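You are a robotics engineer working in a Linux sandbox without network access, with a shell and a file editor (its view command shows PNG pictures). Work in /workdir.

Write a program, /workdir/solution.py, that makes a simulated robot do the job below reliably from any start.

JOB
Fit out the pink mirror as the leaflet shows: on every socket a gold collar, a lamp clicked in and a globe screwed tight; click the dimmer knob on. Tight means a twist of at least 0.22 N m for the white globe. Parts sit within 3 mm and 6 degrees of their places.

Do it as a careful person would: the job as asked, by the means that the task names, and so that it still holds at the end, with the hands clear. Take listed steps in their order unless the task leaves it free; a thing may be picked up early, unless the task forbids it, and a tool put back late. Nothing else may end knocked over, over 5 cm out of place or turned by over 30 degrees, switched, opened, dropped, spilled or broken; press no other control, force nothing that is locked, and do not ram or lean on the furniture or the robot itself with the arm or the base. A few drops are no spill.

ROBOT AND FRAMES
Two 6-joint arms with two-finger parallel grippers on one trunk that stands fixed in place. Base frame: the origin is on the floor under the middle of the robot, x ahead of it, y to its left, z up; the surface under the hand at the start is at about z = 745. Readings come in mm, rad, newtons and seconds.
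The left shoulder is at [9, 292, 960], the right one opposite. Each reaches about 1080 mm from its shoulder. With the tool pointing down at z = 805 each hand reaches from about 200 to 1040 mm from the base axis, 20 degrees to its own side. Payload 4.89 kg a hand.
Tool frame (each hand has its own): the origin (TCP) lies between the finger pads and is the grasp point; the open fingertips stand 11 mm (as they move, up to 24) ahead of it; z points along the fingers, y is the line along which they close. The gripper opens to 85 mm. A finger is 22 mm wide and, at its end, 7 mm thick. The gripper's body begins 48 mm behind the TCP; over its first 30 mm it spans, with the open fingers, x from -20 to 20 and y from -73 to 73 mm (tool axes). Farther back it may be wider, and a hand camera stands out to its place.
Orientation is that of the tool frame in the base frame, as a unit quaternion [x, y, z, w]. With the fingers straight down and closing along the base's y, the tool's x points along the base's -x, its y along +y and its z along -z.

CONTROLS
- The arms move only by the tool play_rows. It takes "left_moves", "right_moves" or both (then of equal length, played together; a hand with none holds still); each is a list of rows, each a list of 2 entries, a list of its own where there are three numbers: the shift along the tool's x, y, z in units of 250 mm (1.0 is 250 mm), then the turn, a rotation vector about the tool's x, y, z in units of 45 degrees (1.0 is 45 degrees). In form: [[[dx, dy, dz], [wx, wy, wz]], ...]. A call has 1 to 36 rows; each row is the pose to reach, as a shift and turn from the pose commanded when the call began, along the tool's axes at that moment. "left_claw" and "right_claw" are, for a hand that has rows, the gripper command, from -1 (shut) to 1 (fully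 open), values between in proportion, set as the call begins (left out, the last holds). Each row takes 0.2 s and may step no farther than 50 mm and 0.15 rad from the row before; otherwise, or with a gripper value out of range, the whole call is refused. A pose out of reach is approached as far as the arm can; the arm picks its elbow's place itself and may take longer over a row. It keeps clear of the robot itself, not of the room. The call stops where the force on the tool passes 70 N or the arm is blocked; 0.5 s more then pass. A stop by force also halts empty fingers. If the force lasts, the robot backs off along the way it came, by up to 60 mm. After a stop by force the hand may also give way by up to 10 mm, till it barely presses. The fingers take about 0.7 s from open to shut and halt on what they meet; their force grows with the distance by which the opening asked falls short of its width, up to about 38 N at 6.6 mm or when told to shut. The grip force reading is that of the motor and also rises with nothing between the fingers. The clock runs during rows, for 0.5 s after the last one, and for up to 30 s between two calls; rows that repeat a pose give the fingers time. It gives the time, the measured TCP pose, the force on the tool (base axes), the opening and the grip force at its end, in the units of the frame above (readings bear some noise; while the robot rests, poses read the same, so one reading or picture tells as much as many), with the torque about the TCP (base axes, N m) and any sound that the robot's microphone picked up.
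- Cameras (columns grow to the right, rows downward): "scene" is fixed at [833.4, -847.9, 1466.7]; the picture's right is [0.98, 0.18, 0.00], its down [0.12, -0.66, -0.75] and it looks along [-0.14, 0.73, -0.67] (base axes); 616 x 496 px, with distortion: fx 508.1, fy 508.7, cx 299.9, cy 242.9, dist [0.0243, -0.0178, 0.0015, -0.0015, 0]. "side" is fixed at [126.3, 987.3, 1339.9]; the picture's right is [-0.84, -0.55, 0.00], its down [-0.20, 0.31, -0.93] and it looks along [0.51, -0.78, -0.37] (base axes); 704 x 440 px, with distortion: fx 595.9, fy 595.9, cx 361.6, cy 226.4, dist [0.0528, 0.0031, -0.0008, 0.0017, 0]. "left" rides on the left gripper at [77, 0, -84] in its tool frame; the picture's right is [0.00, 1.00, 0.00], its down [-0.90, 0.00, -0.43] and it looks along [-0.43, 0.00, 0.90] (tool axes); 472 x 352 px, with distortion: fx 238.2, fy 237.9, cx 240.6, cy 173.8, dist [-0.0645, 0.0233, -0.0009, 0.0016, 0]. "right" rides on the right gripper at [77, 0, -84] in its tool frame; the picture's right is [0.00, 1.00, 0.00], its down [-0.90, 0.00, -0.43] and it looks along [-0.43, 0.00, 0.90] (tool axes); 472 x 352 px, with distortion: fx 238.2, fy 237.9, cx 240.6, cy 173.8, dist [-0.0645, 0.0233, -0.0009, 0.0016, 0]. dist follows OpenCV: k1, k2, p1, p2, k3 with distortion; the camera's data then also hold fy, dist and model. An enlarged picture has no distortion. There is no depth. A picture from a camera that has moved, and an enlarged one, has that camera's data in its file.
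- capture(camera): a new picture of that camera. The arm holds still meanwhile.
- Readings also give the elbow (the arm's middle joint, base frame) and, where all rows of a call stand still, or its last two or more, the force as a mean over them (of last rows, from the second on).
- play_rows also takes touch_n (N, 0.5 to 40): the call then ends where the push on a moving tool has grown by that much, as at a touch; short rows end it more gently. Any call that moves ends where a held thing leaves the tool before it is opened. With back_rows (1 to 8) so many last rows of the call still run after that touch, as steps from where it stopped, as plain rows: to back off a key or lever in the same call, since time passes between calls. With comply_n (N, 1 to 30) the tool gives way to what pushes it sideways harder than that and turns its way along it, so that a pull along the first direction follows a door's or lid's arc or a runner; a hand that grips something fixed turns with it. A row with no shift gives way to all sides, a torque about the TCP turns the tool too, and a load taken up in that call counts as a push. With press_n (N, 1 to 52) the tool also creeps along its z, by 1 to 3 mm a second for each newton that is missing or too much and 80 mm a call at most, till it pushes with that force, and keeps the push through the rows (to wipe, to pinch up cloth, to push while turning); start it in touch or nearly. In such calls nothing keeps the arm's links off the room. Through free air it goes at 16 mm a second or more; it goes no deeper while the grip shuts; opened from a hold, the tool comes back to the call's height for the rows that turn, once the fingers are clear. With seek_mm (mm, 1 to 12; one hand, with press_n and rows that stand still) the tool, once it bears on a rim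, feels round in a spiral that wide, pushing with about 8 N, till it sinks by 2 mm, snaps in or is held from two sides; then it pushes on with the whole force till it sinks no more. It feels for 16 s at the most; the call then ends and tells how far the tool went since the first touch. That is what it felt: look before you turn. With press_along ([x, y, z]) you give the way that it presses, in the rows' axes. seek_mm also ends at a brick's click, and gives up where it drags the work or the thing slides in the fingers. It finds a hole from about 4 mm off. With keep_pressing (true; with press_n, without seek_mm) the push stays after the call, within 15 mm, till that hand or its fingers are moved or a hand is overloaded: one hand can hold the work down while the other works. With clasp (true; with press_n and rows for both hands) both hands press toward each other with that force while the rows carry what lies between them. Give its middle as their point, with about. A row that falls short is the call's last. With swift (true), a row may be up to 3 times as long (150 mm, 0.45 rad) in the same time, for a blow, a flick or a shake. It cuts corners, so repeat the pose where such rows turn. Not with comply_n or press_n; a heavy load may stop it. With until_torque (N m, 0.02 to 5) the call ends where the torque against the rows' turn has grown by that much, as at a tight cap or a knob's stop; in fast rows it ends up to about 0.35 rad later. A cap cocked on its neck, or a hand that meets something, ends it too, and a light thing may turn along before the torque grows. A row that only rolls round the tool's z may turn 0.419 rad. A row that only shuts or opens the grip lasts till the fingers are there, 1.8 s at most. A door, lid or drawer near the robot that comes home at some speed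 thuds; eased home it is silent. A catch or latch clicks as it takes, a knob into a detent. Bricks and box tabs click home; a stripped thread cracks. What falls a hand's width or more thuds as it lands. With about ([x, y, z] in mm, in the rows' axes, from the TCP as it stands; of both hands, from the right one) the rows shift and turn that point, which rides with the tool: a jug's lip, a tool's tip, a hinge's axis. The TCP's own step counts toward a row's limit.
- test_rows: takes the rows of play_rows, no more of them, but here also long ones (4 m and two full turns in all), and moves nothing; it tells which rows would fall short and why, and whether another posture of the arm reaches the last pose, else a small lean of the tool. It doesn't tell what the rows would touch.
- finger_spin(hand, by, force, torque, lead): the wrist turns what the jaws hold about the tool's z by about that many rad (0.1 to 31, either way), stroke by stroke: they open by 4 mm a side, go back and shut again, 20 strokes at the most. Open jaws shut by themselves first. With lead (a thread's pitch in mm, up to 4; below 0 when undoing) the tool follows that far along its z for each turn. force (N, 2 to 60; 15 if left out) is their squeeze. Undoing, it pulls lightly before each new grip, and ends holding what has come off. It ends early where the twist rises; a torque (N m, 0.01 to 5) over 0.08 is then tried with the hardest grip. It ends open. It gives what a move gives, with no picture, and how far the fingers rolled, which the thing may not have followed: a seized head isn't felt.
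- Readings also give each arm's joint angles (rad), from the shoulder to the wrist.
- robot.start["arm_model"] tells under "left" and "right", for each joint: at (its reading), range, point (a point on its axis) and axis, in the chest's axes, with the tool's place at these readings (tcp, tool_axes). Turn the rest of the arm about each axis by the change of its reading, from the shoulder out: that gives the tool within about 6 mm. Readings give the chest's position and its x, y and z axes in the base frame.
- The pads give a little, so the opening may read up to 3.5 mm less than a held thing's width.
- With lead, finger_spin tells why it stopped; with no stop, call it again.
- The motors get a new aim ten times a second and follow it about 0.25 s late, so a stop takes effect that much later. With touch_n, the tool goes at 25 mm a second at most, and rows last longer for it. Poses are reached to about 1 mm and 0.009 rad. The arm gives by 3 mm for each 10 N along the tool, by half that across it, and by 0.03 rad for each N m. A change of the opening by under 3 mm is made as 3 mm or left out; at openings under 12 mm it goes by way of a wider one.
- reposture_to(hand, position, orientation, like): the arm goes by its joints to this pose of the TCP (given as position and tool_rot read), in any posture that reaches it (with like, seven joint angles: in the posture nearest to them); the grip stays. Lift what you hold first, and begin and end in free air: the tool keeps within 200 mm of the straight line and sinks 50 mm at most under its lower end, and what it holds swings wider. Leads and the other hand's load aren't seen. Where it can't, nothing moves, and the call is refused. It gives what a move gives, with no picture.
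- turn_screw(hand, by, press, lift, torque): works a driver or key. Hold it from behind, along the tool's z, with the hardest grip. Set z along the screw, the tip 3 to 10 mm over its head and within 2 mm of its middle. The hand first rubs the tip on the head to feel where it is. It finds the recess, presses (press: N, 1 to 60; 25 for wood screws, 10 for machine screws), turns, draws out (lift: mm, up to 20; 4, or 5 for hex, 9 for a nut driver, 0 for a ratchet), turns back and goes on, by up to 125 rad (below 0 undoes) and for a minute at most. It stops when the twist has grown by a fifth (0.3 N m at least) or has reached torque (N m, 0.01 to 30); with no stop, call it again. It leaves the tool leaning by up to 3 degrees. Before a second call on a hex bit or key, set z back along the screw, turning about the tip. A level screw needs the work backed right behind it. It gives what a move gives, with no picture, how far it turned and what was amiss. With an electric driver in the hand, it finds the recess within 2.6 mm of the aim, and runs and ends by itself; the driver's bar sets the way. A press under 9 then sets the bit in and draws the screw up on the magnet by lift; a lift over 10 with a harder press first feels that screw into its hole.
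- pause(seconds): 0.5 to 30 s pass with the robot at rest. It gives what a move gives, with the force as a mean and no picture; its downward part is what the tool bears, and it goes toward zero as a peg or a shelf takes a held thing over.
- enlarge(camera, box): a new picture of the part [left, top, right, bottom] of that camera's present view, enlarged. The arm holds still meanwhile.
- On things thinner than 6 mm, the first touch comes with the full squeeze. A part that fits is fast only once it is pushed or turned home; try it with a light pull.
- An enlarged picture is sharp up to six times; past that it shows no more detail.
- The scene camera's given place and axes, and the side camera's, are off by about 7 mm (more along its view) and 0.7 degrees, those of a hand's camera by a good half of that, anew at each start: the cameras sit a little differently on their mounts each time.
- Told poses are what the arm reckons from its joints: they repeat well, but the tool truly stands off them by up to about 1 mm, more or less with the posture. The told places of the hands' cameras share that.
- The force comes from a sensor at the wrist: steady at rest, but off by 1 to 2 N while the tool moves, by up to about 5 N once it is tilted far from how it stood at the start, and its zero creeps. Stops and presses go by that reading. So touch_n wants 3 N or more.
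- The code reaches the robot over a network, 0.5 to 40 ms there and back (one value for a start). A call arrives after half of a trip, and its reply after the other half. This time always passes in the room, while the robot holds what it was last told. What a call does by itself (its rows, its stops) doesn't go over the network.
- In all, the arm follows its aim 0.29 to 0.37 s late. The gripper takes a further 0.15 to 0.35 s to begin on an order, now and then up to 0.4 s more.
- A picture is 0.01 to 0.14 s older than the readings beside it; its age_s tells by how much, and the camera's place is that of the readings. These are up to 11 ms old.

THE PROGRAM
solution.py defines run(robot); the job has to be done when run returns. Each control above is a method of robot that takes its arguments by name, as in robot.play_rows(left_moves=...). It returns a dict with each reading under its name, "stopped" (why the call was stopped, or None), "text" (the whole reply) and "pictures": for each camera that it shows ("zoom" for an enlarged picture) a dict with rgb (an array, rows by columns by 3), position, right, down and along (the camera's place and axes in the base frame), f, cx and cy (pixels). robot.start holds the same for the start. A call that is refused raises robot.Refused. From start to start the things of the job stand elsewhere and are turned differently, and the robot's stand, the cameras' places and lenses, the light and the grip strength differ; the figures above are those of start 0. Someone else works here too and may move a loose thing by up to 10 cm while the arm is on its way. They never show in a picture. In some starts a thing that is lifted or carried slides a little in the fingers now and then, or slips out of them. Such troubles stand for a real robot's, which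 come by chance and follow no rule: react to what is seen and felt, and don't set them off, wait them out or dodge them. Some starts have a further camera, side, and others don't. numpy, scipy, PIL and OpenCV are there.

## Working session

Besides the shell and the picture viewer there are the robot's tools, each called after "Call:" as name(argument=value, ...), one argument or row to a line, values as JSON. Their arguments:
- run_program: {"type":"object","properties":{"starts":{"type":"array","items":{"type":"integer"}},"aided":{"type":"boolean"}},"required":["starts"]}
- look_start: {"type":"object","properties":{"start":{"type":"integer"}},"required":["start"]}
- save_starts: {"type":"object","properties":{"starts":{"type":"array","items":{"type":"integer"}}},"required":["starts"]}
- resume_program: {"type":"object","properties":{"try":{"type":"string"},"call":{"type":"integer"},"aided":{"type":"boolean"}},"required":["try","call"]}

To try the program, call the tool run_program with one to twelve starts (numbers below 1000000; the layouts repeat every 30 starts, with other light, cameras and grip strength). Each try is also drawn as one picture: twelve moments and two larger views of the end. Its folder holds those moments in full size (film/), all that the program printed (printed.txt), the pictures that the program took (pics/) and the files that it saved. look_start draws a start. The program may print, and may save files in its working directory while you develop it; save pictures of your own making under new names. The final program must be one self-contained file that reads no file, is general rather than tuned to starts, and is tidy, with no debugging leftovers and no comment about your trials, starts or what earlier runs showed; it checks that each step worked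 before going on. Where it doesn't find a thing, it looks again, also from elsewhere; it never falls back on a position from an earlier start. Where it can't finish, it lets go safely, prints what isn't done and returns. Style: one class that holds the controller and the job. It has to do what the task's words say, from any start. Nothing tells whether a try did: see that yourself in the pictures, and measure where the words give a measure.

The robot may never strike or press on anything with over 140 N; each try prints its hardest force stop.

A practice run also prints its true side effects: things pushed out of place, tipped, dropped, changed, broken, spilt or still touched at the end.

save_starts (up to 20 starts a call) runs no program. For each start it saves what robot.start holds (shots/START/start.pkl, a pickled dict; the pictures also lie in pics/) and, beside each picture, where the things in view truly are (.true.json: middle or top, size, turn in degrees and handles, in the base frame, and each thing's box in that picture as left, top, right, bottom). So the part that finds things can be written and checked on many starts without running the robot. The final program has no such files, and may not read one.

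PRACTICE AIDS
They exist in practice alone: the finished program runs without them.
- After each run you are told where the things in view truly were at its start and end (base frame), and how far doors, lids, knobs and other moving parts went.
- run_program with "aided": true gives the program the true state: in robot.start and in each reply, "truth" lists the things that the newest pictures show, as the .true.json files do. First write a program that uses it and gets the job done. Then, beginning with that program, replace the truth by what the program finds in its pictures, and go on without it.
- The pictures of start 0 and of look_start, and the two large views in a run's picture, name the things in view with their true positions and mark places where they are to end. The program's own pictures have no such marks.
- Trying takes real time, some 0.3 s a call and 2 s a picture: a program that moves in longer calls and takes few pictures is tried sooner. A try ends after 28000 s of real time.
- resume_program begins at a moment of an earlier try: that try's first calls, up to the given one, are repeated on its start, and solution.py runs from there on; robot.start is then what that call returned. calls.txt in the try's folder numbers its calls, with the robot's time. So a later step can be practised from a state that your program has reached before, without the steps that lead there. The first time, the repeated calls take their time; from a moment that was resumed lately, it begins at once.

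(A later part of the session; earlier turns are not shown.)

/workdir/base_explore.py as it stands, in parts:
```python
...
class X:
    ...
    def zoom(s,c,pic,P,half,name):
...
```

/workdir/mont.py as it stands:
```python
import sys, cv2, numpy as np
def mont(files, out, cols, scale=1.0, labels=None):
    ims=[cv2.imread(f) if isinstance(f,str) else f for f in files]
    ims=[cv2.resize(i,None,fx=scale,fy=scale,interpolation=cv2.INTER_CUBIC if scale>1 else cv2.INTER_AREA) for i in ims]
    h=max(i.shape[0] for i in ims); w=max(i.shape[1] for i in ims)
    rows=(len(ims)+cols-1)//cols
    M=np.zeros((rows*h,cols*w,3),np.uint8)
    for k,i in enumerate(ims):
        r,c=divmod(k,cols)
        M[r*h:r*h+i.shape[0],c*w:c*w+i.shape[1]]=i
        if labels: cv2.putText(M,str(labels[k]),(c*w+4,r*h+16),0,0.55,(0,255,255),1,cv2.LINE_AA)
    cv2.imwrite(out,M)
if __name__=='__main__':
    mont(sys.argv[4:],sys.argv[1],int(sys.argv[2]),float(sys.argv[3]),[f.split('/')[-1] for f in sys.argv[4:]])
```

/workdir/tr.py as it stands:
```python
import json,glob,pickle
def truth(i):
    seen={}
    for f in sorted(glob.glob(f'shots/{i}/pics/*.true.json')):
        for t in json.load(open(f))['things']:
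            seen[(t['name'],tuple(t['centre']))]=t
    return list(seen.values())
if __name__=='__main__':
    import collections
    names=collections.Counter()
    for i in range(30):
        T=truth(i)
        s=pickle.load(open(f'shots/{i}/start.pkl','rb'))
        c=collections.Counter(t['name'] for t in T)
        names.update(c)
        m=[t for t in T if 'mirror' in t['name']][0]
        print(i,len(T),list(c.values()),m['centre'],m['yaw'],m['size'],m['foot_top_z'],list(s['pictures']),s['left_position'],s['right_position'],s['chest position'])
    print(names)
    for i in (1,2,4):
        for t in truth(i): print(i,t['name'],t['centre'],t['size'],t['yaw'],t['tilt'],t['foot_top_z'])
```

Call:
run_program(
  starts=[0,1,2,3,4,5,6,7,8,9,10,11],
  aided=true,
)

```text
start 0: the program ran to its end; ended at 13 s after 24 calls; force stops 0; side effects: none; picture: runs/004_start0/film.png
truly, at the start (base frame, mm): pink vanity mirror middle [755.0, -40.0, 779.0], turned -90.0 degrees; gold collar middle [919.0, 333.0, 758.0], turned -170.0 degrees; gold collar middle [919.0, 240.0, 758.0], turned 84.0 degrees; gold collar middle [880.0, 161.0, 758.0], turned -90.0 degrees; gold collar middle [806.0, 305.0, 758.0], turned -90.0 degrees; gold collar middle [806.0, 233.0, 758.0], turned -90.0 degrees; gold collar middle [780.0, 150.0, 758.0], turned 141.0 degrees; yellow lamp capsule middle [855.0, 271.0, 761.0], turned -19.0 degrees; white globe middle [898.0, -241.0, 775.0], turned -172.0 degrees; yellow lamp capsule middle [747.0, 268.0, 761.0], turned -56.0 degrees; white globe middle [863.0, -339.0, 775.0], turned -94.0 degrees; yellow lamp capsule middle [727.0, 143.0, 761.0], turned 53.0 degrees; white globe middle [879.0, -467.0, 766.0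], turned -59.0 degrees; yellow lamp capsule middle [643.0, 244.0, 761.0], turned 15.0 degrees; white globe middle [775.0, -240.0, 781.0], turned -90.0 degrees; yellow lamp capsule middle [586.0, 124.0, 752.0], turned 160.0 degrees
truly, at the end (base frame, mm): pink vanity mirror middle [755.0, -40.0, 779.0], turned -90.0 degrees; gold collar middle [919.0, 333.0, 758.0], turned -170.0 degrees; gold collar middle [919.0, 240.0, 758.0], turned 84.0 degrees; gold collar middle [880.0, 161.0, 758.0], turned -90.0 degrees; gold collar middle [806.0, 305.0, 758.0], turned -90.0 degrees; gold collar middle [806.0, 233.0, 758.0], turned -90.0 degrees; gold collar middle [780.0, 150.0, 758.0], turned 141.0 degrees; yellow lamp capsule middle [855.0, 271.0, 761.0], turned -19.0 degrees; white globe middle [898.0, -241.0, 775.0], turned -172.0 degrees; yellow lamp capsule middle [747.0, 268.0, 761.0], turned -56.0 degrees; white globe middle [863.0, -339.0, 775.0], turned -94.0 degrees; yellow lamp capsule middle [727.0, 143.0, 761.0], turned 53.0 degrees; white globe middle [879.0, -467.0, 766.0], turned -59.0 degrees; yellow lamp capsule middle [643.0, 244.0, 761.0], turned 15.0 degrees; white globe middle [775.0, -240.0, 781.0], turned -90.0 degrees; yellow lamp capsule middle [586.0, 124.0, 752.0], turned 160.0 degrees

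start 1: the program ran to its end; ended at 11 s after 24 calls; force stops 0; side effects: none; picture: runs/004_start1/film.png
truly, at the start (base frame, mm): pink vanity mirror middle [605.0, 10.0, 779.0], turned -90.0 degrees; gold collar middle [720.0, 264.0, 758.0], turned 179.0 degrees; gold collar middle [575.0, 250.0, 758.0], turned -1.0 degrees; gold collar middle [740.0, 201.0, 758.0], turned -179.0 degrees; gold collar middle [656.0, 355.0, 758.0], turned -90.0 degrees; gold collar middle [644.0, 292.0, 758.0], turned 150.0 degrees; gold collar middle [639.0, 204.0, 758.0], turned 75.0 degrees; yellow lamp capsule middle [581.0, 320.0, 761.0], turned -133.0 degrees; white globe middle [727.0, -192.0, 775.0], turned 170.0 degrees; yellow lamp capsule middle [804.0, 328.0, 752.0], turned -35.0 degrees; white globe middle [611.0, -299.0, 775.0], turned -122.0 degrees; yellow lamp capsule middle [796.0, 276.0, 754.0], turned -85.0 degrees; white globe middle [714.0, -293.0, 775.0], turned 26.0 degrees; yellow lamp capsule middle [480.0, 204.0, 761.0], turned -1.0 degrees; white globe middle [625.0, -190.0, 781.0], turned -90.0 degrees; yellow lamp capsule middle [437.0, 321.0, 752.0], turned -163.0 degrees
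truly, at the end (base frame, mm): pink vanity mirror middle [605.0, 10.0, 779.0], turned -90.0 degrees; gold collar middle [720.0, 264.0, 758.0], turned 179.0 degrees; gold collar middle [575.0, 250.0, 758.0], turned -1.0 degrees; gold collar middle [740.0, 201.0, 758.0], turned -179.0 degrees; gold collar middle [656.0, 355.0, 758.0], turned -90.0 degrees; gold collar middle [644.0, 292.0, 758.0], turned 150.0 degrees; gold collar middle [639.0, 204.0, 758.0], turned 75.0 degrees; yellow lamp capsule middle [581.0, 320.0, 761.0], turned -133.0 degrees; white globe middle [727.0, -192.0, 775.0], turned 170.0 degrees; yellow lamp capsule middle [804.0, 328.0, 752.0], turned -35.0 degrees; white globe middle [611.0, -299.0, 775.0], turned -122.0 degrees; yellow lamp capsule middle [796.0, 276.0, 754.0], turned -85.0 degrees; white globe middle [714.0, -293.0, 775.0], turned 26.0 degrees; yellow lamp capsule middle [480.0, 204.0, 761.0], turned -1.0 degrees; white globe middle [625.0, -190.0, 781.0], turned -90.0 degrees; yellow lamp capsule middle [437.0, 321.0, 752.0], turned -163.0 degrees

start 2: the program ran to its end; ended at 11 s after 24 calls; force stops 0; side effects: none; picture: runs/004_start2/film.png
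truly, at the start (base frame, mm): pink vanity mirror middle [762.0, -61.0, 779.0], turned -11.0 degrees; gold collar middle [886.0, 277.0, 758.0], turned -173.0 degrees; gold collar middle [927.0, 174.0, 758.0], turned -139.0 degrees; gold collar middle [880.0, 111.0, 758.0], turned -90.0 degrees; gold collar middle [806.0, 255.0, 758.0], turned -90.0 degrees; gold collar middle [813.0, 175.0, 758.0], turned -73.0 degrees; gold collar middle [806.0, 111.0, 758.0], turned -90.0 degrees; yellow lamp capsule middle [725.0, 255.0, 774.0], turned -90.0 degrees; white globe middle [832.0, -274.0, 775.0], turned 79.0 degrees; yellow lamp capsule middle [966.0, 260.0, 753.0], turned 118.0 degrees; white globe middle [798.0, -443.0, 775.0], turned 1.0 degrees; yellow lamp capsule middle [736.0, 314.0, 752.0], turned -38.0 degrees; white globe middle [768.0, -381.0, 775.0], turned 128.0 degrees; yellow lamp capsule middle [596.0, 142.0, 752.0], turned 77.0 degrees; white globe middle [775.0, -290.0, 781.0], turned -90.0 degrees; yellow lamp capsule middle [712.0, 324.0, 753.0], turned 161.0 degrees
truly, at the end (base frame, mm): pink vanity mirror middle [762.0, -61.0, 779.0], turned -11.0 degrees; gold collar middle [886.0, 277.0, 758.0], turned -173.0 degrees; gold collar middle [927.0, 174.0, 758.0], turned -139.0 degrees; gold collar middle [880.0, 111.0, 758.0], turned -90.0 degrees; gold collar middle [806.0, 255.0, 758.0], turned -90.0 degrees; gold collar middle [813.0, 175.0, 758.0], turned -73.0 degrees; gold collar middle [806.0, 111.0, 758.0], turned -90.0 degrees; yellow lamp capsule middle [725.0, 255.0, 774.0], turned -90.0 degrees; white globe middle [832.0, -274.0, 775.0], turned 79.0 degrees; yellow lamp capsule middle [966.0, 260.0, 753.0], turned 118.0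 degrees; white globe middle [798.0, -443.0, 775.0], turned 1.0 degrees; yellow lamp capsule middle [736.0, 314.0, 752.0], turned -38.0 degrees; white globe middle [768.0, -381.0, 775.0], turned 128.0 degrees; yellow lamp capsule middle [596.0, 142.0, 752.0], turned 77.0 degrees; white globe middle [775.0, -290.0, 781.0], turned -90.0 degrees; yellow lamp capsule middle [712.0, 324.0, 753.0], turned 161.0 degrees

start 3: the program ran to its end; ended at 11 s after 24 calls; force stops 0; side effects: none; picture: runs/004_start3/film.png
truly, at the start (base frame, mm): pink vanity mirror middle [655.0, -40.0, 779.0], turned -90.0 degrees; gold collar middle [811.0, 337.0, 758.0], turned 94.0 degrees; gold collar middle [823.0, 239.0, 758.0], turned -132.0 degrees; gold collar middle [780.0, 161.0, 758.0], turned -90.0 degrees; gold collar middle [673.0, 317.0, 758.0], turned 94.0 degrees; gold collar middle [741.0, 239.0, 758.0], turned 81.0 degrees; gold collar middle [684.0, 171.0, 758.0], turned -111.0 degrees; yellow lamp capsule middle [625.0, 305.0, 774.0], turned -90.0 degrees; white globe middle [760.0, -240.0, 781.0], turned -90.0 degrees; yellow lamp capsule middle [628.0, 344.0, 760.0], turned 96.0 degrees; white globe middle [749.0, -482.0, 766.0], turned 117.0 degrees; yellow lamp capsule middle [631.0, 275.0, 761.0], turned 139.0 degrees; white globe middle [748.0, -364.0, 775.0], turned 154.0 degrees; yellow lamp capsule middle [499.0, 104.0, 752.0], turned -174.0 degrees; white globe middle [675.0, -240.0, 781.0], turned -90.0 degrees; yellow lamp capsule middle [550.0, 383.0, 752.0], turned -57.0 degrees
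truly, at the end (base frame, mm): pink vanity mirror middle [655.0, -40.0, 779.0], turned -90.0 degrees; gold collar middle [811.0, 337.0, 758.0], turned 94.0 degrees; gold collar middle [823.0, 239.0, 758.0], turned -132.0 degrees; gold collar middle [780.0, 161.0, 758.0], turned -90.0 degrees; gold collar middle [673.0, 317.0, 758.0], turned 94.0 degrees; gold collar middle [741.0, 239.0, 758.0], turned 81.0 degrees; gold collar middle [684.0, 171.0, 758.0], turned -111.0 degrees; yellow lamp capsule middle [625.0, 305.0, 774.0], turned -90.0 degrees; white globe middle [760.0, -240.0, 781.0], turned -90.0 degrees; yellow lamp capsule middle [628.0, 344.0, 760.0], turned 96.0 degrees; white globe middle [749.0, -482.0, 766.0], turned 117.0 degrees; yellow lamp capsule middle [631.0, 275.0, 761.0], turned 139.0 degrees; white globe middle [748.0, -364.0, 775.0], turned 154.0 degrees; yellow lamp capsule middle [499.0, 104.0, 752.0], turned -174.0 degrees; white globe middle [675.0, -240.0, 781.0], turned -90.0 degrees; yellow lamp capsule middle [550.0, 383.0, 752.0], turned -57.0 degrees

start 4: the program ran to its end; ended at 11 s after 24 calls; force stops 0; side effects: none; picture: runs/004_start4/film.png
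truly, at the start (base frame, mm): pink vanity mirror middle [655.0, 60.0, 779.0], turned -90.0 degrees; gold collar middle [847.0, 387.0, 755.0], turned 29.0 degrees; gold collar middle [780.0, 333.0, 758.0], turned -90.0 degrees; gold collar middle [780.0, 261.0, 758.0], turned -90.0 degrees; gold collar middle [728.0, 412.0, 758.0], turned 6.0 degrees; gold collar middle [630.0, 437.0, 758.0], turned -123.0 degrees; gold collar middle [706.0, 261.0, 758.0], turned -90.0 degrees; yellow lamp capsule middle [656.0, 292.0, 761.0], turned 93.0 degrees; white globe middle [771.0, -130.0, 775.0], turned 4.0 degrees; yellow lamp capsule middle [655.0, 369.0, 761.0], turned 81.0 degrees; white globe middle [752.0, -375.0, 766.0], turned -159.0 degrees; yellow lamp capsule middle [651.0, 324.0, 761.0], turned 2.0 degrees; white globe middle [874.0, -201.0, 766.0], turned -2.0 degrees; yellow lamp capsule middle [533.0, 291.0, 761.0], turned -21.0 degrees; white globe middle [675.0, -140.0, 781.0], turned -90.0 degrees; yellow lamp capsule middle [527.0, 228.0, 761.0], turned -32.0 degrees
truly, at the end (base frame, mm): pink vanity mirror middle [655.0, 60.0, 779.0], turned -90.0 degrees; gold collar middle [847.0, 387.0, 755.0], turned 29.0 degrees; gold collar middle [780.0, 333.0, 758.0], turned -90.0 degrees; gold collar middle [780.0, 261.0, 758.0], turned -90.0 degrees; gold collar middle [728.0, 412.0, 758.0], turned 6.0 degrees; gold collar middle [630.0, 437.0, 758.0], turned -123.0 degrees; gold collar middle [706.0, 261.0, 758.0], turned -90.0 degrees; yellow lamp capsule middle [656.0, 292.0, 761.0], turned 93.0 degrees; white globe middle [771.0, -130.0, 775.0], turned 4.0 degrees; yellow lamp capsule middle [655.0, 369.0, 761.0], turned 81.0 degrees; white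 globe middle [752.0, -375.0, 766.0], turned -159.0 degrees; yellow lamp capsule middle [651.0, 324.0, 761.0], turned 2.0 degrees; white globe middle [874.0, -201.0, 766.0], turned -2.0 degrees; yellow lamp capsule middle [533.0, 291.0, 761.0], turned -21.0 degrees; white globe middle [675.0, -140.0, 781.0], turned -90.0 degrees; yellow lamp capsule middle [527.0, 228.0, 761.0], turned -32.0 degrees

start 5: the program ran to its end; ended at 11 s after 24 calls; force stops 0; side effects: none; picture: runs/004_start5/film.png
truly, at the start (base frame, mm): pink vanity mirror middle [655.0, 110.0, 779.0], turned -90.0 degrees; gold collar middle [839.0, 465.0, 757.0], turned 76.0 degrees; gold collar middle [807.0, 375.0, 758.0], turned -143.0 degrees; gold collar middle [780.0, 311.0, 758.0], turned -90.0 degrees; gold collar middle [675.0, 493.0, 758.0], turned 46.0 degrees; gold collar middle [706.0, 383.0, 758.0], turned -90.0 degrees; gold collar middle [706.0, 311.0, 758.0], turned -90.0 degrees; yellow lamp capsule middle [646.0, 423.0, 761.0], turned 137.0 degrees; white globe middle [807.0, -106.0, 775.0], turned 173.0 degrees; yellow lamp capsule middle [786.0, 480.0, 761.0], turned 93.0 degrees; white globe middle [679.0, -321.0, 766.0], turned -38.0 degrees; yellow lamp capsule middle [657.0, 387.0, 761.0], turned -97.0 degrees; white globe middle [798.0, -175.0, 775.0], turned 132.0 degrees; yellow lamp capsule middle [491.0, 304.0, 752.0], turned 139.0 degrees; white globe middle [675.0, -90.0, 781.0], turned -90.0 degrees; yellow lamp capsule middle [598.0, 377.0, 761.0], turned -26.0 degrees
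truly, at the end (base frame, mm): pink vanity mirror middle [655.0, 110.0, 779.0], turned -90.0 degrees; gold collar middle [839.0, 465.0, 757.0], turned 76.0 degrees; gold collar middle [807.0, 375.0, 758.0], turned -143.0 degrees; gold collar middle [780.0, 311.0, 758.0], turned -90.0 degrees; gold collar middle [675.0, 493.0, 758.0], turned 46.0 degrees; gold collar middle [706.0, 383.0, 758.0], turned -90.0 degrees; gold collar middle [706.0, 311.0, 758.0], turned -90.0 degrees; yellow lamp capsule middle [646.0, 423.0, 761.0], turned 137.0 degrees; white globe middle [807.0, -106.0, 775.0], turned 173.0 degrees; yellow lamp capsule middle [786.0, 480.0, 761.0], turned 93.0 degrees; white globe middle [679.0, -321.0, 766.0], turned -38.0 degrees; yellow lamp capsule middle [657.0, 387.0, 761.0], turned -97.0 degrees; white globe middle [798.0, -175.0, 775.0], turned 132.0 degrees; yellow lamp capsule middle [491.0, 304.0, 752.0], turned 139.0 degrees; white globe middle [675.0, -90.0, 781.0], turned -90.0 degrees; yellow lamp capsule middle [598.0, 377.0, 761.0], turned -26.0 degrees

start 6: the program ran to its end; ended at 11 s after 24 calls; force stops 0; side effects: none; picture: runs/004_start6/film.png
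truly, at the start (base frame, mm): pink vanity mirror middle [705.0, -90.0, 779.0], turned -90.0 degrees; gold collar middle [830.0, 255.0, 758.0], turned -90.0 degrees; gold collar middle [830.0, 183.0, 758.0], turned -90.0 degrees; gold collar middle [830.0, 111.0, 758.0], turned -90.0 degrees; gold collar middle [899.0, 196.0, 755.0], turned 35.0 degrees; gold collar middle [742.0, 273.0, 758.0], turned -118.0 degrees; gold collar middle [756.0, 111.0, 758.0], turned -90.0 degrees; yellow lamp capsule middle [893.0, 254.0, 758.0], turned -18.0 degrees; white globe middle [810.0, -290.0, 781.0], turned -90.0 degrees; yellow lamp capsule middle [759.0, 209.0, 761.0], turned 41.0 degrees; white globe middle [922.0, -344.0, 766.0], turned -87.0 degrees; yellow lamp capsule middle [753.0, 170.0, 761.0], turned -132.0 degrees; white globe middle [860.0, -491.0, 766.0], turned 168.0 degrees; yellow lamp capsule middle [622.0, 217.0, 761.0], turned -65.0 degrees; white globe middle [725.0, -290.0, 781.0], turned -90.0 degrees; yellow lamp capsule middle [635.0, 263.0, 761.0], turned 2.0 degrees
truly, at the end (base frame, mm): pink vanity mirror middle [705.0, -90.0, 779.0], turned -90.0 degrees; gold collar middle [830.0, 255.0, 758.0], turned -90.0 degrees; gold collar middle [830.0, 183.0, 758.0], turned -90.0 degrees; gold collar middle [830.0, 111.0, 758.0], turned -90.0 degrees; gold collar middle [899.0, 196.0, 755.0], turned 35.0 degrees; gold collar middle [742.0, 273.0, 758.0], turned -118.0 degrees; gold collar middle [756.0, 111.0, 758.0], turned -90.0 degrees; yellow lamp capsule middle [893.0, 254.0, 758.0], turned -18.0 degrees; white globe middle [810.0, -290.0, 781.0], turned -90.0 degrees; yellow lamp capsule middle [759.0, 209.0, 761.0], turned 41.0 degrees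; white globe middle [922.0, -344.0, 766.0], turned -87.0 degrees; yellow lamp capsule middle [753.0, 170.0, 761.0], turned -132.0 degrees; white globe middle [860.0, -491.0, 766.0], turned 168.0 degrees; yellow lamp capsule middle [622.0, 217.0, 761.0], turned -65.0 degrees; white globe middle [725.0, -290.0, 781.0], turned -90.0 degrees; yellow lamp capsule middle [635.0, 263.0, 761.0], turned 2.0 degrees

start 7: the program ran to its end; ended at 11 s after 24 calls; force stops 0; side effects: none; picture: runs/004_start7/film.png
truly, at the start (base frame, mm): pink vanity mirror middle [707.0, -91.0, 779.0], turned 91.0 degrees; gold collar middle [824.0, 257.0, 758.0], turned 79.0 degrees; gold collar middle [825.0, 186.0, 758.0], turned 109.0 degrees; gold collar middle [797.0, 124.0, 758.0], turned -179.0 degrees; gold collar middle [678.0, 303.0, 755.0], turned 141.0 degrees; gold collar middle [667.0, 178.0, 758.0], turned 95.0 degrees; gold collar middle [680.0, 107.0, 758.0], turned 127.0 degrees; yellow lamp capsule middle [749.0, 153.0, 761.0], turned -2.0 degrees; white globe middle [760.0, -290.0, 781.0], turned -90.0 degrees; yellow lamp capsule middle [739.0, 277.0, 761.0], turned -163.0 degrees; white globe middle [666.0, -423.0, 775.0], turned 82.0 degrees; yellow lamp capsule middle [691.0, 253.0, 761.0], turned 96.0 degrees; white globe middle [657.0, -503.0, 766.0], turned 162.0 degrees; yellow lamp capsule middle [598.0, 267.0, 761.0], turned 116.0 degrees; white globe middle [654.0, -296.0, 775.0], turned -72.0 degrees; yellow lamp capsule middle [557.0, -16.0, 761.0], turned -177.0 degrees
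truly, at the end (base frame, mm): pink vanity mirror middle [707.0, -91.0, 779.0], turned 91.0 degrees; gold collar middle [824.0, 257.0, 758.0], turned 79.0 degrees; gold collar middle [825.0, 186.0, 758.0], turned 109.0 degrees; gold collar middle [797.0, 124.0, 758.0], turned -179.0 degrees; gold collar middle [678.0, 303.0, 755.0], turned 141.0 degrees; gold collar middle [667.0, 178.0, 758.0], turned 95.0 degrees; gold collar middle [680.0, 107.0, 758.0], turned 127.0 degrees; yellow lamp capsule middle [749.0, 153.0, 761.0], turned -2.0 degrees; white globe middle [760.0, -290.0, 781.0], turned -90.0 degrees; yellow lamp capsule middle [739.0, 277.0, 761.0], turned -163.0 degrees; white globe middle [666.0, -423.0, 775.0], turned 82.0 degrees; yellow lamp capsule middle [691.0, 253.0, 761.0], turned 96.0 degrees; white globe middle [657.0, -503.0, 766.0], turned 162.0 degrees; yellow lamp capsule middle [598.0, 267.0, 761.0], turned 116.0 degrees; white globe middle [654.0, -296.0, 775.0], turned -72.0 degrees; yellow lamp capsule middle [557.0, -16.0, 761.0], turned -177.0 degrees

start 8: the program ran to its end; ended at 12 s after 24 calls; force stops 0; side effects: none; picture: runs/004_start8/film.png
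truly, at the start (base frame, mm): pink vanity mirror middle [705.0, -40.0, 779.0], turned -90.0 degrees; gold collar middle [830.0, 305.0, 758.0], turned -90.0 degrees; gold collar middle [792.0, 226.0, 758.0], turned -115.0 degrees; gold collar middle [858.0, 135.0, 758.0], turned 80.0 degrees; gold collar middle [733.0, 333.0, 758.0], turned -123.0 degrees; gold collar middle [729.0, 247.0, 758.0], turned -2.0 degrees; gold collar middle [756.0, 161.0, 758.0], turned -90.0 degrees; yellow lamp capsule middle [872.0, 333.0, 761.0], turned -7.0 degrees; white globe middle [810.0, -240.0, 781.0], turned -90.0 degrees; yellow lamp capsule middle [704.0, 362.0, 752.0], turned -101.0 degrees; white globe middle [874.0, -316.0, 775.0], turned 127.0 degrees; yellow lamp capsule middle [903.0, 240.0, 752.0], turned -21.0 degrees; white globe middle [710.0, -397.0, 775.0], turned 68.0 degrees; yellow lamp capsule middle [575.0, 379.0, 753.0], turned -120.0 degrees; white globe middle [725.0, -240.0, 781.0], turned -90.0 degrees; yellow lamp capsule middle [527.0, 302.0, 752.0], turned 131.0 degrees
truly, at the end (base frame, mm): pink vanity mirror middle [705.0, -40.0, 779.0], turned -90.0 degrees; gold collar middle [830.0, 305.0, 758.0], turned -90.0 degrees; gold collar middle [792.0, 226.0, 758.0], turned -115.0 degrees; gold collar middle [858.0, 135.0, 758.0], turned 80.0 degrees; gold collar middle [733.0, 333.0, 758.0], turned -123.0 degrees; gold collar middle [729.0, 247.0, 758.0], turned -2.0 degrees; gold collar middle [756.0, 161.0, 758.0], turned -90.0 degrees; yellow lamp capsule middle [872.0, 333.0, 761.0], turned -7.0 degrees; white globe middle [810.0, -240.0, 781.0], turned -90.0 degrees; yellow lamp capsule middle [704.0, 362.0, 752.0], turned -101.0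 degrees; white globe middle [874.0, -316.0, 775.0], turned 127.0 degrees; yellow lamp capsule middle [903.0, 240.0, 752.0], turned -21.0 degrees; white globe middle [710.0, -397.0, 775.0], turned 68.0 degrees; yellow lamp capsule middle [575.0, 379.0, 753.0], turned -120.0 degrees; white globe middle [725.0, -240.0, 781.0], turned -90.0 degrees; yellow lamp capsule middle [527.0, 302.0, 752.0], turned 131.0 degrees

start 9: the program ran to its end; ended at 11 s after 24 calls; force stops 0; side effects: none; picture: runs/004_start9/film.png
truly, at the start (base frame, mm): pink vanity mirror middle [714.0, -29.0, 779.0], turned -1.0 degrees; gold collar middle [823.0, 321.0, 758.0], turned 136.0 degrees; gold collar middle [895.0, 309.0, 756.0], turned -125.0 degrees; gold collar middle [830.0, 211.0, 758.0], turned -90.0 degrees; gold collar middle [756.0, 355.0, 758.0], turned -90.0 degrees; gold collar middle [756.0, 283.0, 758.0], turned -90.0 degrees; gold collar middle [749.0, 222.0, 758.0], turned 158.0 degrees; yellow lamp capsule middle [698.0, 323.0, 761.0], turned 161.0 degrees; white globe middle [837.0, -190.0, 775.0], turned 9.0 degrees; yellow lamp capsule middle [699.0, 381.0, 761.0], turned 85.0 degrees; white globe middle [860.0, -308.0, 775.0], turned -134.0 degrees; yellow lamp capsule middle [682.0, 177.0, 761.0], turned -14.0 degrees; white globe middle [883.0, -404.0, 766.0], turned 158.0 degrees; yellow lamp capsule middle [637.0, 134.0, 761.0], turned -33.0 degrees; white globe middle [753.0, -202.0, 775.0], turned -96.0 degrees; yellow lamp capsule middle [518.0, 137.0, 752.0], turned 157.0 degrees
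truly, at the end (base frame, mm): pink vanity mirror middle [714.0, -29.0, 779.0], turned -1.0 degrees; gold collar middle [823.0, 321.0, 758.0], turned 136.0 degrees; gold collar middle [895.0, 309.0, 756.0], turned -125.0 degrees; gold collar middle [830.0, 211.0, 758.0], turned -90.0 degrees; gold collar middle [756.0, 355.0, 758.0], turned -90.0 degrees; gold collar middle [756.0, 283.0, 758.0], turned -90.0 degrees; gold collar middle [749.0, 222.0, 758.0], turned 158.0 degrees; yellow lamp capsule middle [698.0, 323.0, 761.0], turned 161.0 degrees; white globe middle [837.0, -190.0, 775.0], turned 9.0 degrees; yellow lamp capsule middle [699.0, 381.0, 761.0], turned 85.0 degrees; white globe middle [860.0, -308.0, 775.0], turned -134.0 degrees; yellow lamp capsule middle [682.0, 177.0, 761.0], turned -14.0 degrees; white globe middle [883.0, -404.0, 766.0], turned 158.0 degrees; yellow lamp capsule middle [637.0, 134.0, 761.0], turned -33.0 degrees; white globe middle [753.0, -202.0, 775.0], turned -96.0 degrees; yellow lamp capsule middle [518.0, 137.0, 752.0], turned 157.0 degrees

start 10: the program ran to its end; ended at 11 s after 24 calls; force stops 0; side effects: none; picture: runs/004_start10/film.png
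truly, at the start (base frame, mm): pink vanity mirror middle [705.0, -90.0, 779.0], turned -90.0 degrees; gold collar middle [872.0, 259.0, 758.0], turned -4.0 degrees; gold collar middle [877.0, 190.0, 758.0], turned 164.0 degrees; gold collar middle [830.0, 111.0, 758.0], turned -90.0 degrees; gold collar middle [797.0, 256.0, 758.0], turned 97.0 degrees; gold collar middle [756.0, 183.0, 758.0], turned -90.0 degrees; gold collar middle [756.0, 111.0, 758.0], turned -90.0 degrees; yellow lamp capsule middle [651.0, 351.0, 753.0], turned -69.0 degrees; white globe middle [810.0, -290.0, 781.0], turned -90.0 degrees; yellow lamp capsule middle [710.0, 165.0, 761.0], turned 111.0 degrees; white globe middle [790.0, -509.0, 766.0], turned 22.0 degrees; yellow lamp capsule middle [688.0, 219.0, 761.0], turned -18.0 degrees; white globe middle [755.0, -423.0, 775.0], turned 170.0 degrees; yellow lamp capsule middle [575.0, 91.0, 761.0], turned -147.0 degrees; white globe middle [740.0, -289.0, 775.0], turned -45.0 degrees; yellow lamp capsule middle [651.0, 260.0, 761.0], turned -157.0 degrees
truly, at the end (base frame, mm): pink vanity mirror middle [705.0, -90.0, 779.0], turned -90.0 degrees; gold collar middle [872.0, 259.0, 758.0], turned -4.0 degrees; gold collar middle [877.0, 190.0, 758.0], turned 164.0 degrees; gold collar middle [830.0, 111.0, 758.0], turned -90.0 degrees; gold collar middle [797.0, 256.0, 758.0], turned 97.0 degrees; gold collar middle [756.0, 183.0, 758.0], turned -90.0 degrees; gold collar middle [756.0, 111.0, 758.0], turned -90.0 degrees; yellow lamp capsule middle [651.0, 351.0, 753.0], turned -69.0 degrees; white globe middle [810.0, -290.0, 781.0], turned -90.0 degrees; yellow lamp capsule middle [710.0, 165.0, 761.0], turned 111.0 degrees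; white globe middle [790.0, -509.0, 766.0], turned 22.0 degrees; yellow lamp capsule middle [688.0, 219.0, 761.0], turned -18.0 degrees; white globe middle [755.0, -423.0, 775.0], turned 170.0 degrees; yellow lamp capsule middle [575.0, 91.0, 761.0], turned -147.0 degrees; white globe middle [740.0, -289.0, 775.0], turned -45.0 degrees; yellow lamp capsule middle [651.0, 260.0, 761.0], turned -157.0 degrees

start 11: the program ran to its end; ended at 11 s after 24 calls; force stops 0; side effects: none; picture: runs/004_start11/film.png
truly, at the start (base frame, mm): pink vanity mirror middle [655.0, 110.0, 779.0], turned -90.0 degrees; gold collar middle [780.0, 455.0, 758.0], turned -90.0 degrees; gold collar middle [780.0, 383.0, 758.0], turned -90.0 degrees; gold collar middle [780.0, 311.0, 758.0], turned -90.0 degrees; gold collar middle [846.0, 414.0, 755.0], turned -48.0 degrees; gold collar middle [706.0, 383.0, 758.0], turned -90.0 degrees; gold collar middle [706.0, 311.0, 758.0], turned -90.0 degrees; yellow lamp capsule middle [703.0, 511.0, 752.0], turned -44.0 degrees; white globe middle [801.0, -88.0, 775.0], turned 157.0 degrees; yellow lamp capsule middle [669.0, 504.0, 752.0], turned 78.0 degrees; white globe middle [678.0, -178.0, 775.0], turned 82.0 degrees; yellow lamp capsule middle [836.0, 559.0, 753.0], turned 96.0 degrees; white globe middle [680.0, -359.0, 766.0], turned -17.0 degrees; yellow lamp capsule middle [625.0, 418.0, 761.0], turned 38.0 degrees; white globe middle [659.0, -79.0, 775.0], turned 106.0 degrees; yellow lamp capsule middle [481.0, 434.0, 752.0], turned 114.0 degrees
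truly, at the end (base frame, mm): pink vanity mirror middle [655.0, 110.0, 779.0], turned -90.0 degrees; gold collar middle [780.0, 455.0, 758.0], turned -90.0 degrees; gold collar middle [780.0, 383.0, 758.0], turned -90.0 degrees; gold collar middle [780.0, 311.0, 758.0], turned -90.0 degrees; gold collar middle [846.0, 414.0, 755.0], turned -48.0 degrees; gold collar middle [706.0, 383.0, 758.0], turned -90.0 degrees; gold collar middle [706.0, 311.0, 758.0], turned -90.0 degrees; yellow lamp capsule middle [703.0, 511.0, 752.0], turned -44.0 degrees; white globe middle [801.0, -88.0, 775.0], turned 157.0 degrees; yellow lamp capsule middle [669.0, 504.0, 752.0], turned 78.0 degrees; white globe middle [678.0, -178.0, 775.0], turned 82.0 degrees; yellow lamp capsule middle [836.0, 559.0, 753.0], turned 96.0 degrees; white globe middle [680.0, -359.0, 766.0], turned -17.0 degrees; yellow lamp capsule middle [625.0, 418.0, 761.0], turned 38.0 degrees; white globe middle [659.0, -79.0, 775.0], turned 106.0 degrees; yellow lamp capsule middle [481.0, 434.0, 752.0], turned 114.0 degrees
```

```bash
cd /workdir; ls runs/004_start1/pics | grep png | tr '\n' ' '; python3 -c "
from mont import *
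import glob
fs=[]
for i in (1,3,6,11):
    z=sorted(glob.glob(f'runs/004_start{i}/pics/*zoom.png'))
    fs+=[z[0],z[1],z[3],z[4]]
mont(fs,'v/a.png',4,1.0,[f[5:].replace('/pics','') for f in fs])
"
```

```text
000_left.png 000_right.png 000_scene.png 000_side.png 002_left.png 003_zoom.png 004_right.png 006_left.png 007_zoom.png 008_right.png 011_left.png 012_zoom.png 013_right.png 015_left.png 016_right.png 017_zoom.png 019_left.png 020_right.png 021_zoom.png 024_left.png 025_right.png 026_zoom.png 
```

View /workdir/v/a.png

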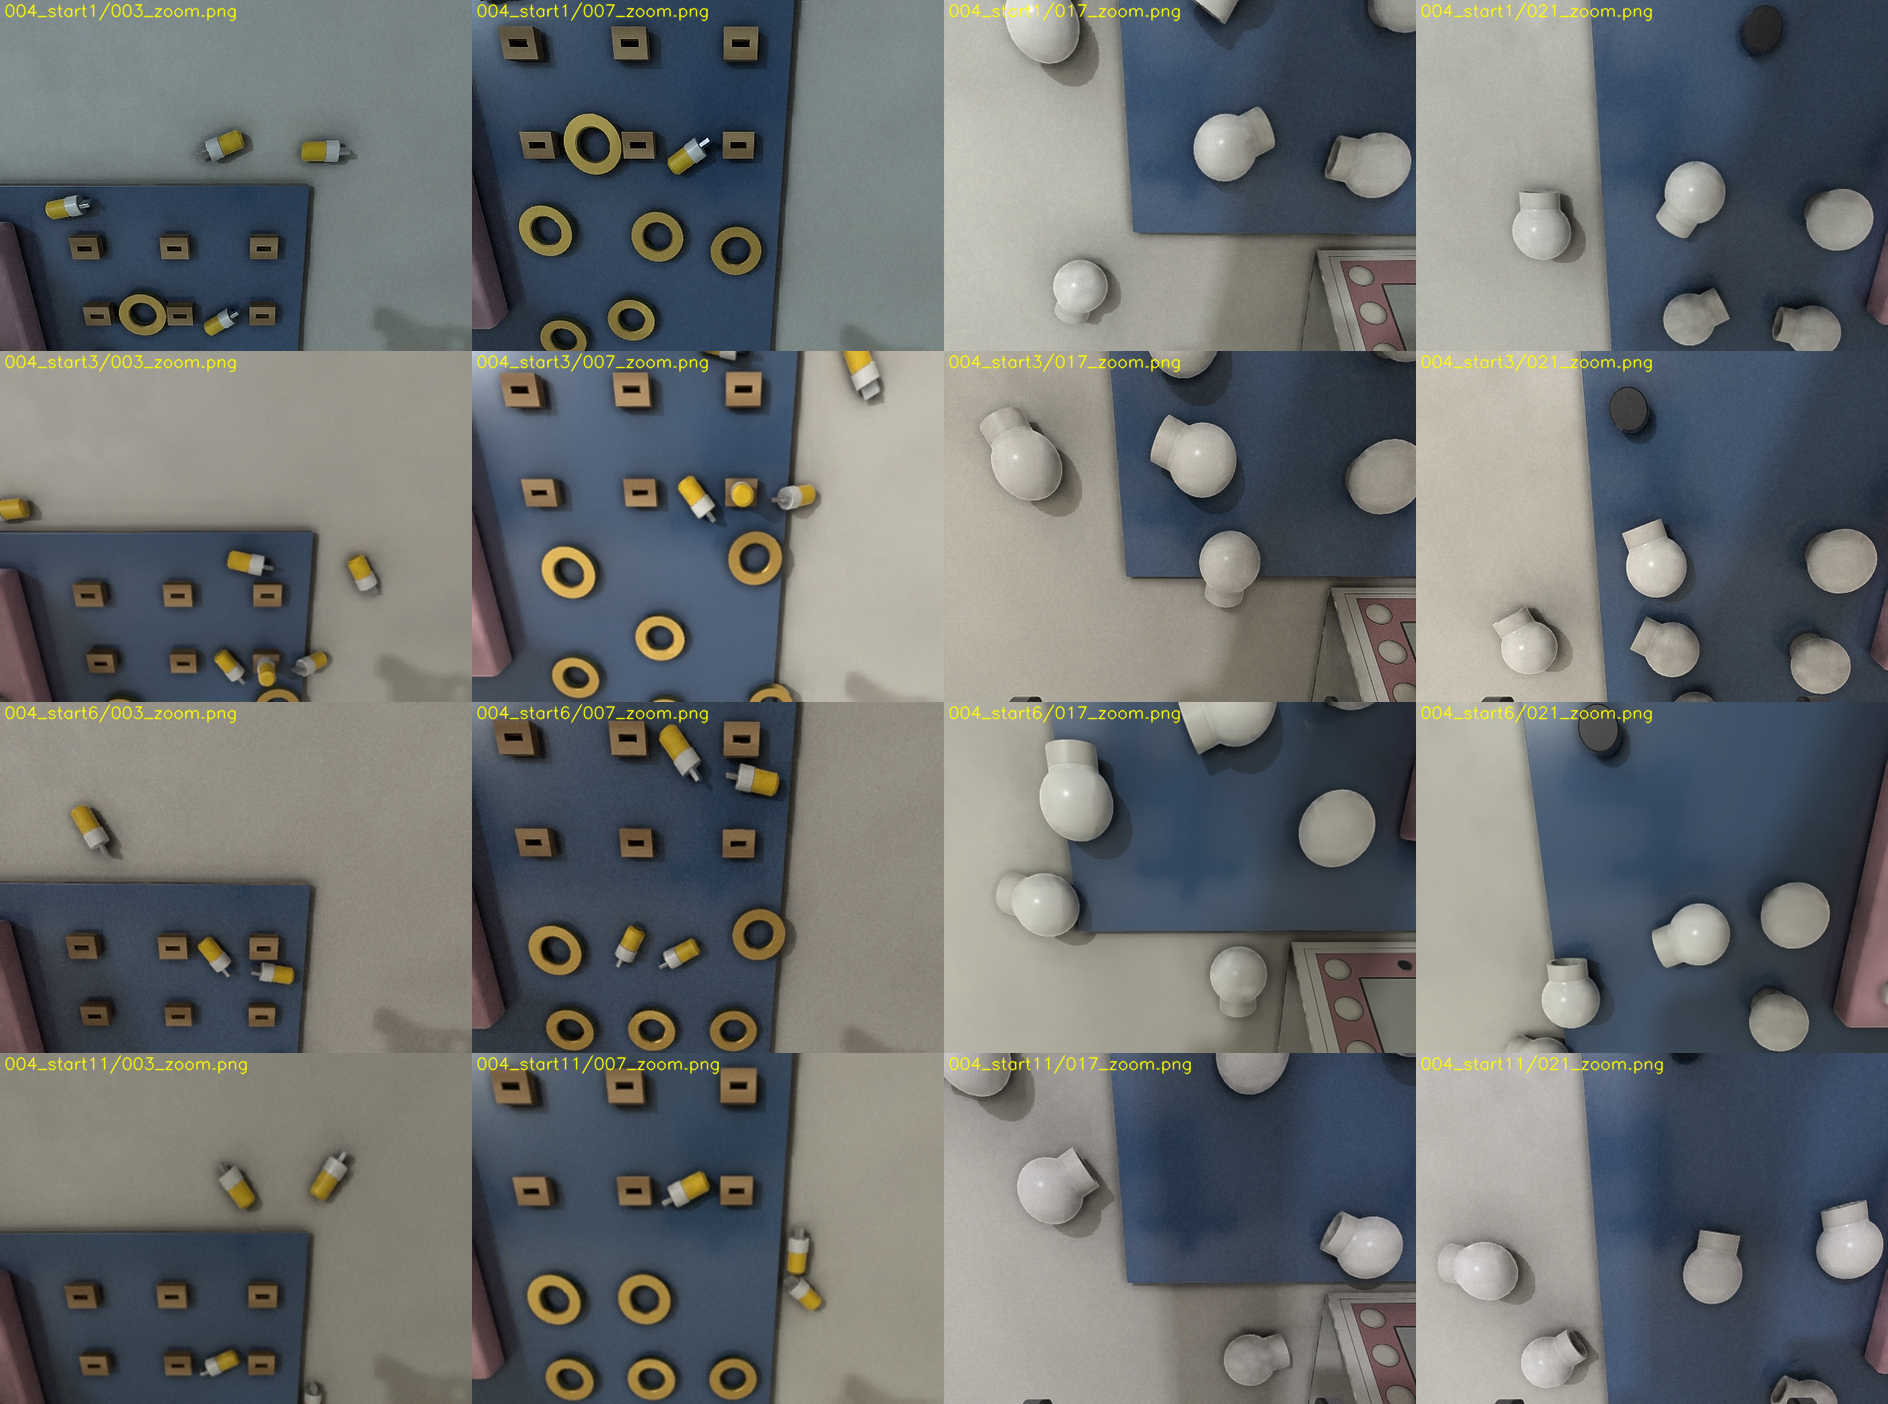

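```bash
cd /workdir
cat > x_base.py <<'E'
import numpy as np, cv2, pickle, time
from scipy.spatial.transform import Rotation as Rot
np.set_printoptions(precision=2,suppress=True,linewidth=200)
DOWN=np.array([[-1,0,0],[0,1,0],[0,0,-1.]])
def rot(v): return cv2.Rodrigues(np.asarray(v,float))[0]
def rotvec(R): return Rot.from_matrix(R).as_rotvec()
def unit(v): v=np.asarray(v,float); return v/np.linalg.norm(v)
def rz(a): return rot([0,0,a])
def swing(a,b):
    c=np.cross(a,b); s=np.linalg.norm(c)
    return c/s*np.arctan2(s,a@b) if s>1e-9 else np.zeros(3)
def frame(z,x):
    z=unit(z); x=unit(np.asarray(x,float)-z*(z@np.asarray(x,float))); return np.column_stack([x,np.cross(z,x),z])
def down(camyaw): return frame([0,0,-1],[np.cos(camyaw),np.sin(camyaw),0])
class X:
    def __init__(s,robot):
        s.r=robot; s.last=dict(robot.start); s.model=robot.start.get('arm_model') or pickle.load(open('/workdir/shots/0/start.pkl','rb'))['arm_model']
    def call(s,name,**kw):
        r=getattr(s.r,name)(**kw); s.last.update(r); return r
    def pose(s,h):
        return np.array(s.last[h+'_position'],float),Rot.from_quat(s.last[h+'_tool_rot']).as_matrix()
    def fk(s,h,q):
        m=s.model[h]; R=np.eye(3); t=np.array(s.last['chest position'],float); ax=[]; pt=[]
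        for j in range(7):
            a=np.array(m['axis'][j]); c=np.array(m['point'][j])
            ax.append(R@a); pt.append(R@c+t)
            Rj=rot(a*(q[j]-m['at'][j])); t=R@(c-Rj@c)+t; R=R@Rj
        return R@m['tcp']+t,R@np.array(m['tool_axes']).T,np.array(ax),np.array(pt)
    def ik(s,h,q,p,R):
        q=np.array(q,float)
        for _ in range(12):
            p1,R1,ax,pt=s.fk(h,q)
            e=np.r_[(p-p1)/300,rotvec(R@R1.T)]
            if np.linalg.norm(e)<2e-3: return q
            J=np.vstack([np.cross(ax,p1-pt).T/300,ax.T])
            q+=J.T@np.linalg.solve(J@J.T+1e-4*np.eye(6),e)
        return None
    def plan(s,h,p,R,step,astep):
        p0,R0=s.pose(h); w=swing(R0[:,2],R[:,2]); roll=rotvec((rot(w)@R0).T@R)[2]
        for k in range(2):
            def at(u): return p0+(p-p0)*u, rot(w*u)@R0@rz(roll*u)
            q=s.last[h+'_joint angles']; m=int(np.hypot(roll,np.linalg.norm(w))/0.4+np.linalg.norm(p-p0)/150)+1
            for i in range(1,m+1):
                q=s.ik(h,q,*at(i/m))
                if q is None: print('no ik'); break
            if q is None or abs(q[6])<3.04 or k: break
            roll-=np.sign(roll)*2*np.pi
        n=max(1,int(np.ceil(max(np.linalg.norm(p-p0)/step,np.hypot(roll,np.linalg.norm(w))/astep))))
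        return at,n
    def move(s,goals,claws={},step=45,astep=0.14,hold=0,quiet=False,**kw):
        plans={h:s.plan(h,np.array(g[0],float),s.pose(h)[1] if g[1] is None else g[1],step,astep) for h,g in goals.items()}
        n=max(v[1] for v in plans.values()); us=[k/n for k in range(1,n+1)]+[1]*hold
        base={h:s.pose(h) for h in goals}
        while us:
            part,us=us[:20],us[20:]
            if len(us)<=2 and hold: part,us=part+us,[]
            a={}
            for h,(at,_) in plans.items():
                p0,R0=base[h]
                a[h+'_moves']=[[list(R0.T@(at(u)[0]-p0)/250),list(rotvec(R0.T@at(u)[1])/(np.pi/4))] for u in part]
                base[h]=at(part[-1])
                if h in claws: a[h+'_claw']=claws[h]
            r=s.call('play_rows',**a,**kw)
            if r['stopped']: break
        if not quiet:
            for h in goals: s.show(h,r,np.array(goals[h][0]))
        return r
    def show(s,h,r,goal=None):
        extra=[l for l in r['text'].split('\n') if not l.startswith(('t:','left_','right_','chest','left joints','right joints'))]
        print(h[0],'t',r.get('t'),'' if goal is None else goal,'->',s.last[h+'_position'],'F',s.last[h+'_wrist_force'],'T',s.last[h+'_torque'],'w',s.last[h+'_width'],s.last[h+'_gripper_force'],r['stopped'] or '',extra or '')
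    def go(s,h,p,R=None,claw=None,**kw):
        return s.move({h:(p,R)},{} if claw is None else {h:claw},**kw)
    def grip(s,h,width,rows=1,**kw):
        r=s.call('play_rows',**{h+'_moves':[[[0,0,0],[0,0,0]]]*rows,h+'_claw':float(np.clip(width/42.5-1,-1,1))},**kw); s.show(h,r); return r
    def cap(s,c,name=None):
        p=s.r.capture(camera=c)['pictures'][c]
        if name: s.save(c,p,name)
        return p
    def save(s,c,pic,name):
        pic=dict(pic); pic['cam']=c; pic['tools']={h:s.pose(h) for h in('left','right')}; pic['q']={h:s.last[h+'_joint angles'] for h in('left','right')}
        cv2.imwrite(name+'.png',pic['rgb'][:,:,::-1]); pickle.dump(pic,open(name+'.pkl','wb'))
    def zoom(s,c,P,half,name):
        p,R=s.pose(c); v=R.T@(np.array(P)-p)-[77,0,-84]; z=v@[-.43,0,.903]
        u=240+238*v[1]/z; w=174+238*(v@[-.903,0,-.43])/z
        hw=max(half*238/z,39); hh=hw*0.75
        u=np.clip(u,hw,472-hw); w=np.clip(w,hh,352-hh)
        pic=s.r.enlarge(camera=c,box=[int(u-hw),int(w-hh),int(u+hw),int(w+hh)])['pictures']['zoom']
        s.save(c,pic,name); return pic
def claw(w): return float(np.clip(w/42.5-1,-1,1))
E
cp x_base.py solution.py; cat >> solution.py <<'E'
def run(robot):
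    x=X(robot)
    for h,o in(('left','right'),('right','left')):
        sg=1 if h=='left' else -1
        x.move({o:([450,-sg*420,1050],DOWN)})
        S=np.array([690,-40+sg*118,804.])
        k=0
        for yaw,tilt,dz,off in [(180,0,60,0),(180,0,130,30),(120,0,60,0),(60,0,60,0),(60,0,130,-30),(240,0,60,0),(300,0,60,0),(300,0,120,30),(180,25,70,0),(180,-20,70,0),(180,0,200,0)]:
            R=down(np.radians(yaw))@rot([0,np.radians(tilt),0])
            x.go(h,S-R[:,2]*dz+R[:,1]*off,R,hold=3)
            x.cap(h,f'{h}_{k}_full')
            x.zoom(h,S,20,f'{h}_{k}_sock')
            x.show(h,x.call('pause',seconds=0.5))
            k+=1
        x.go(h,[700,-40,1000],DOWN,hold=3)
        for i,(dx,dy) in enumerate([(a,b) for a in(-65,10,85) for b in(-118,118)]+[(-88,0)]):
            P=np.array([755+dx,-40+dy,804.])
            for j,yaw in enumerate((130,230)):
                x.go(h,P+[0,0,70],down(np.radians(yaw)),hold=3,quiet=True)
                x.zoom(h,P,25,f'{h}_s{i}_{j}')
        x.go(h,[600,sg*200,1000],DOWN)
E
```

```text
(no output)
```

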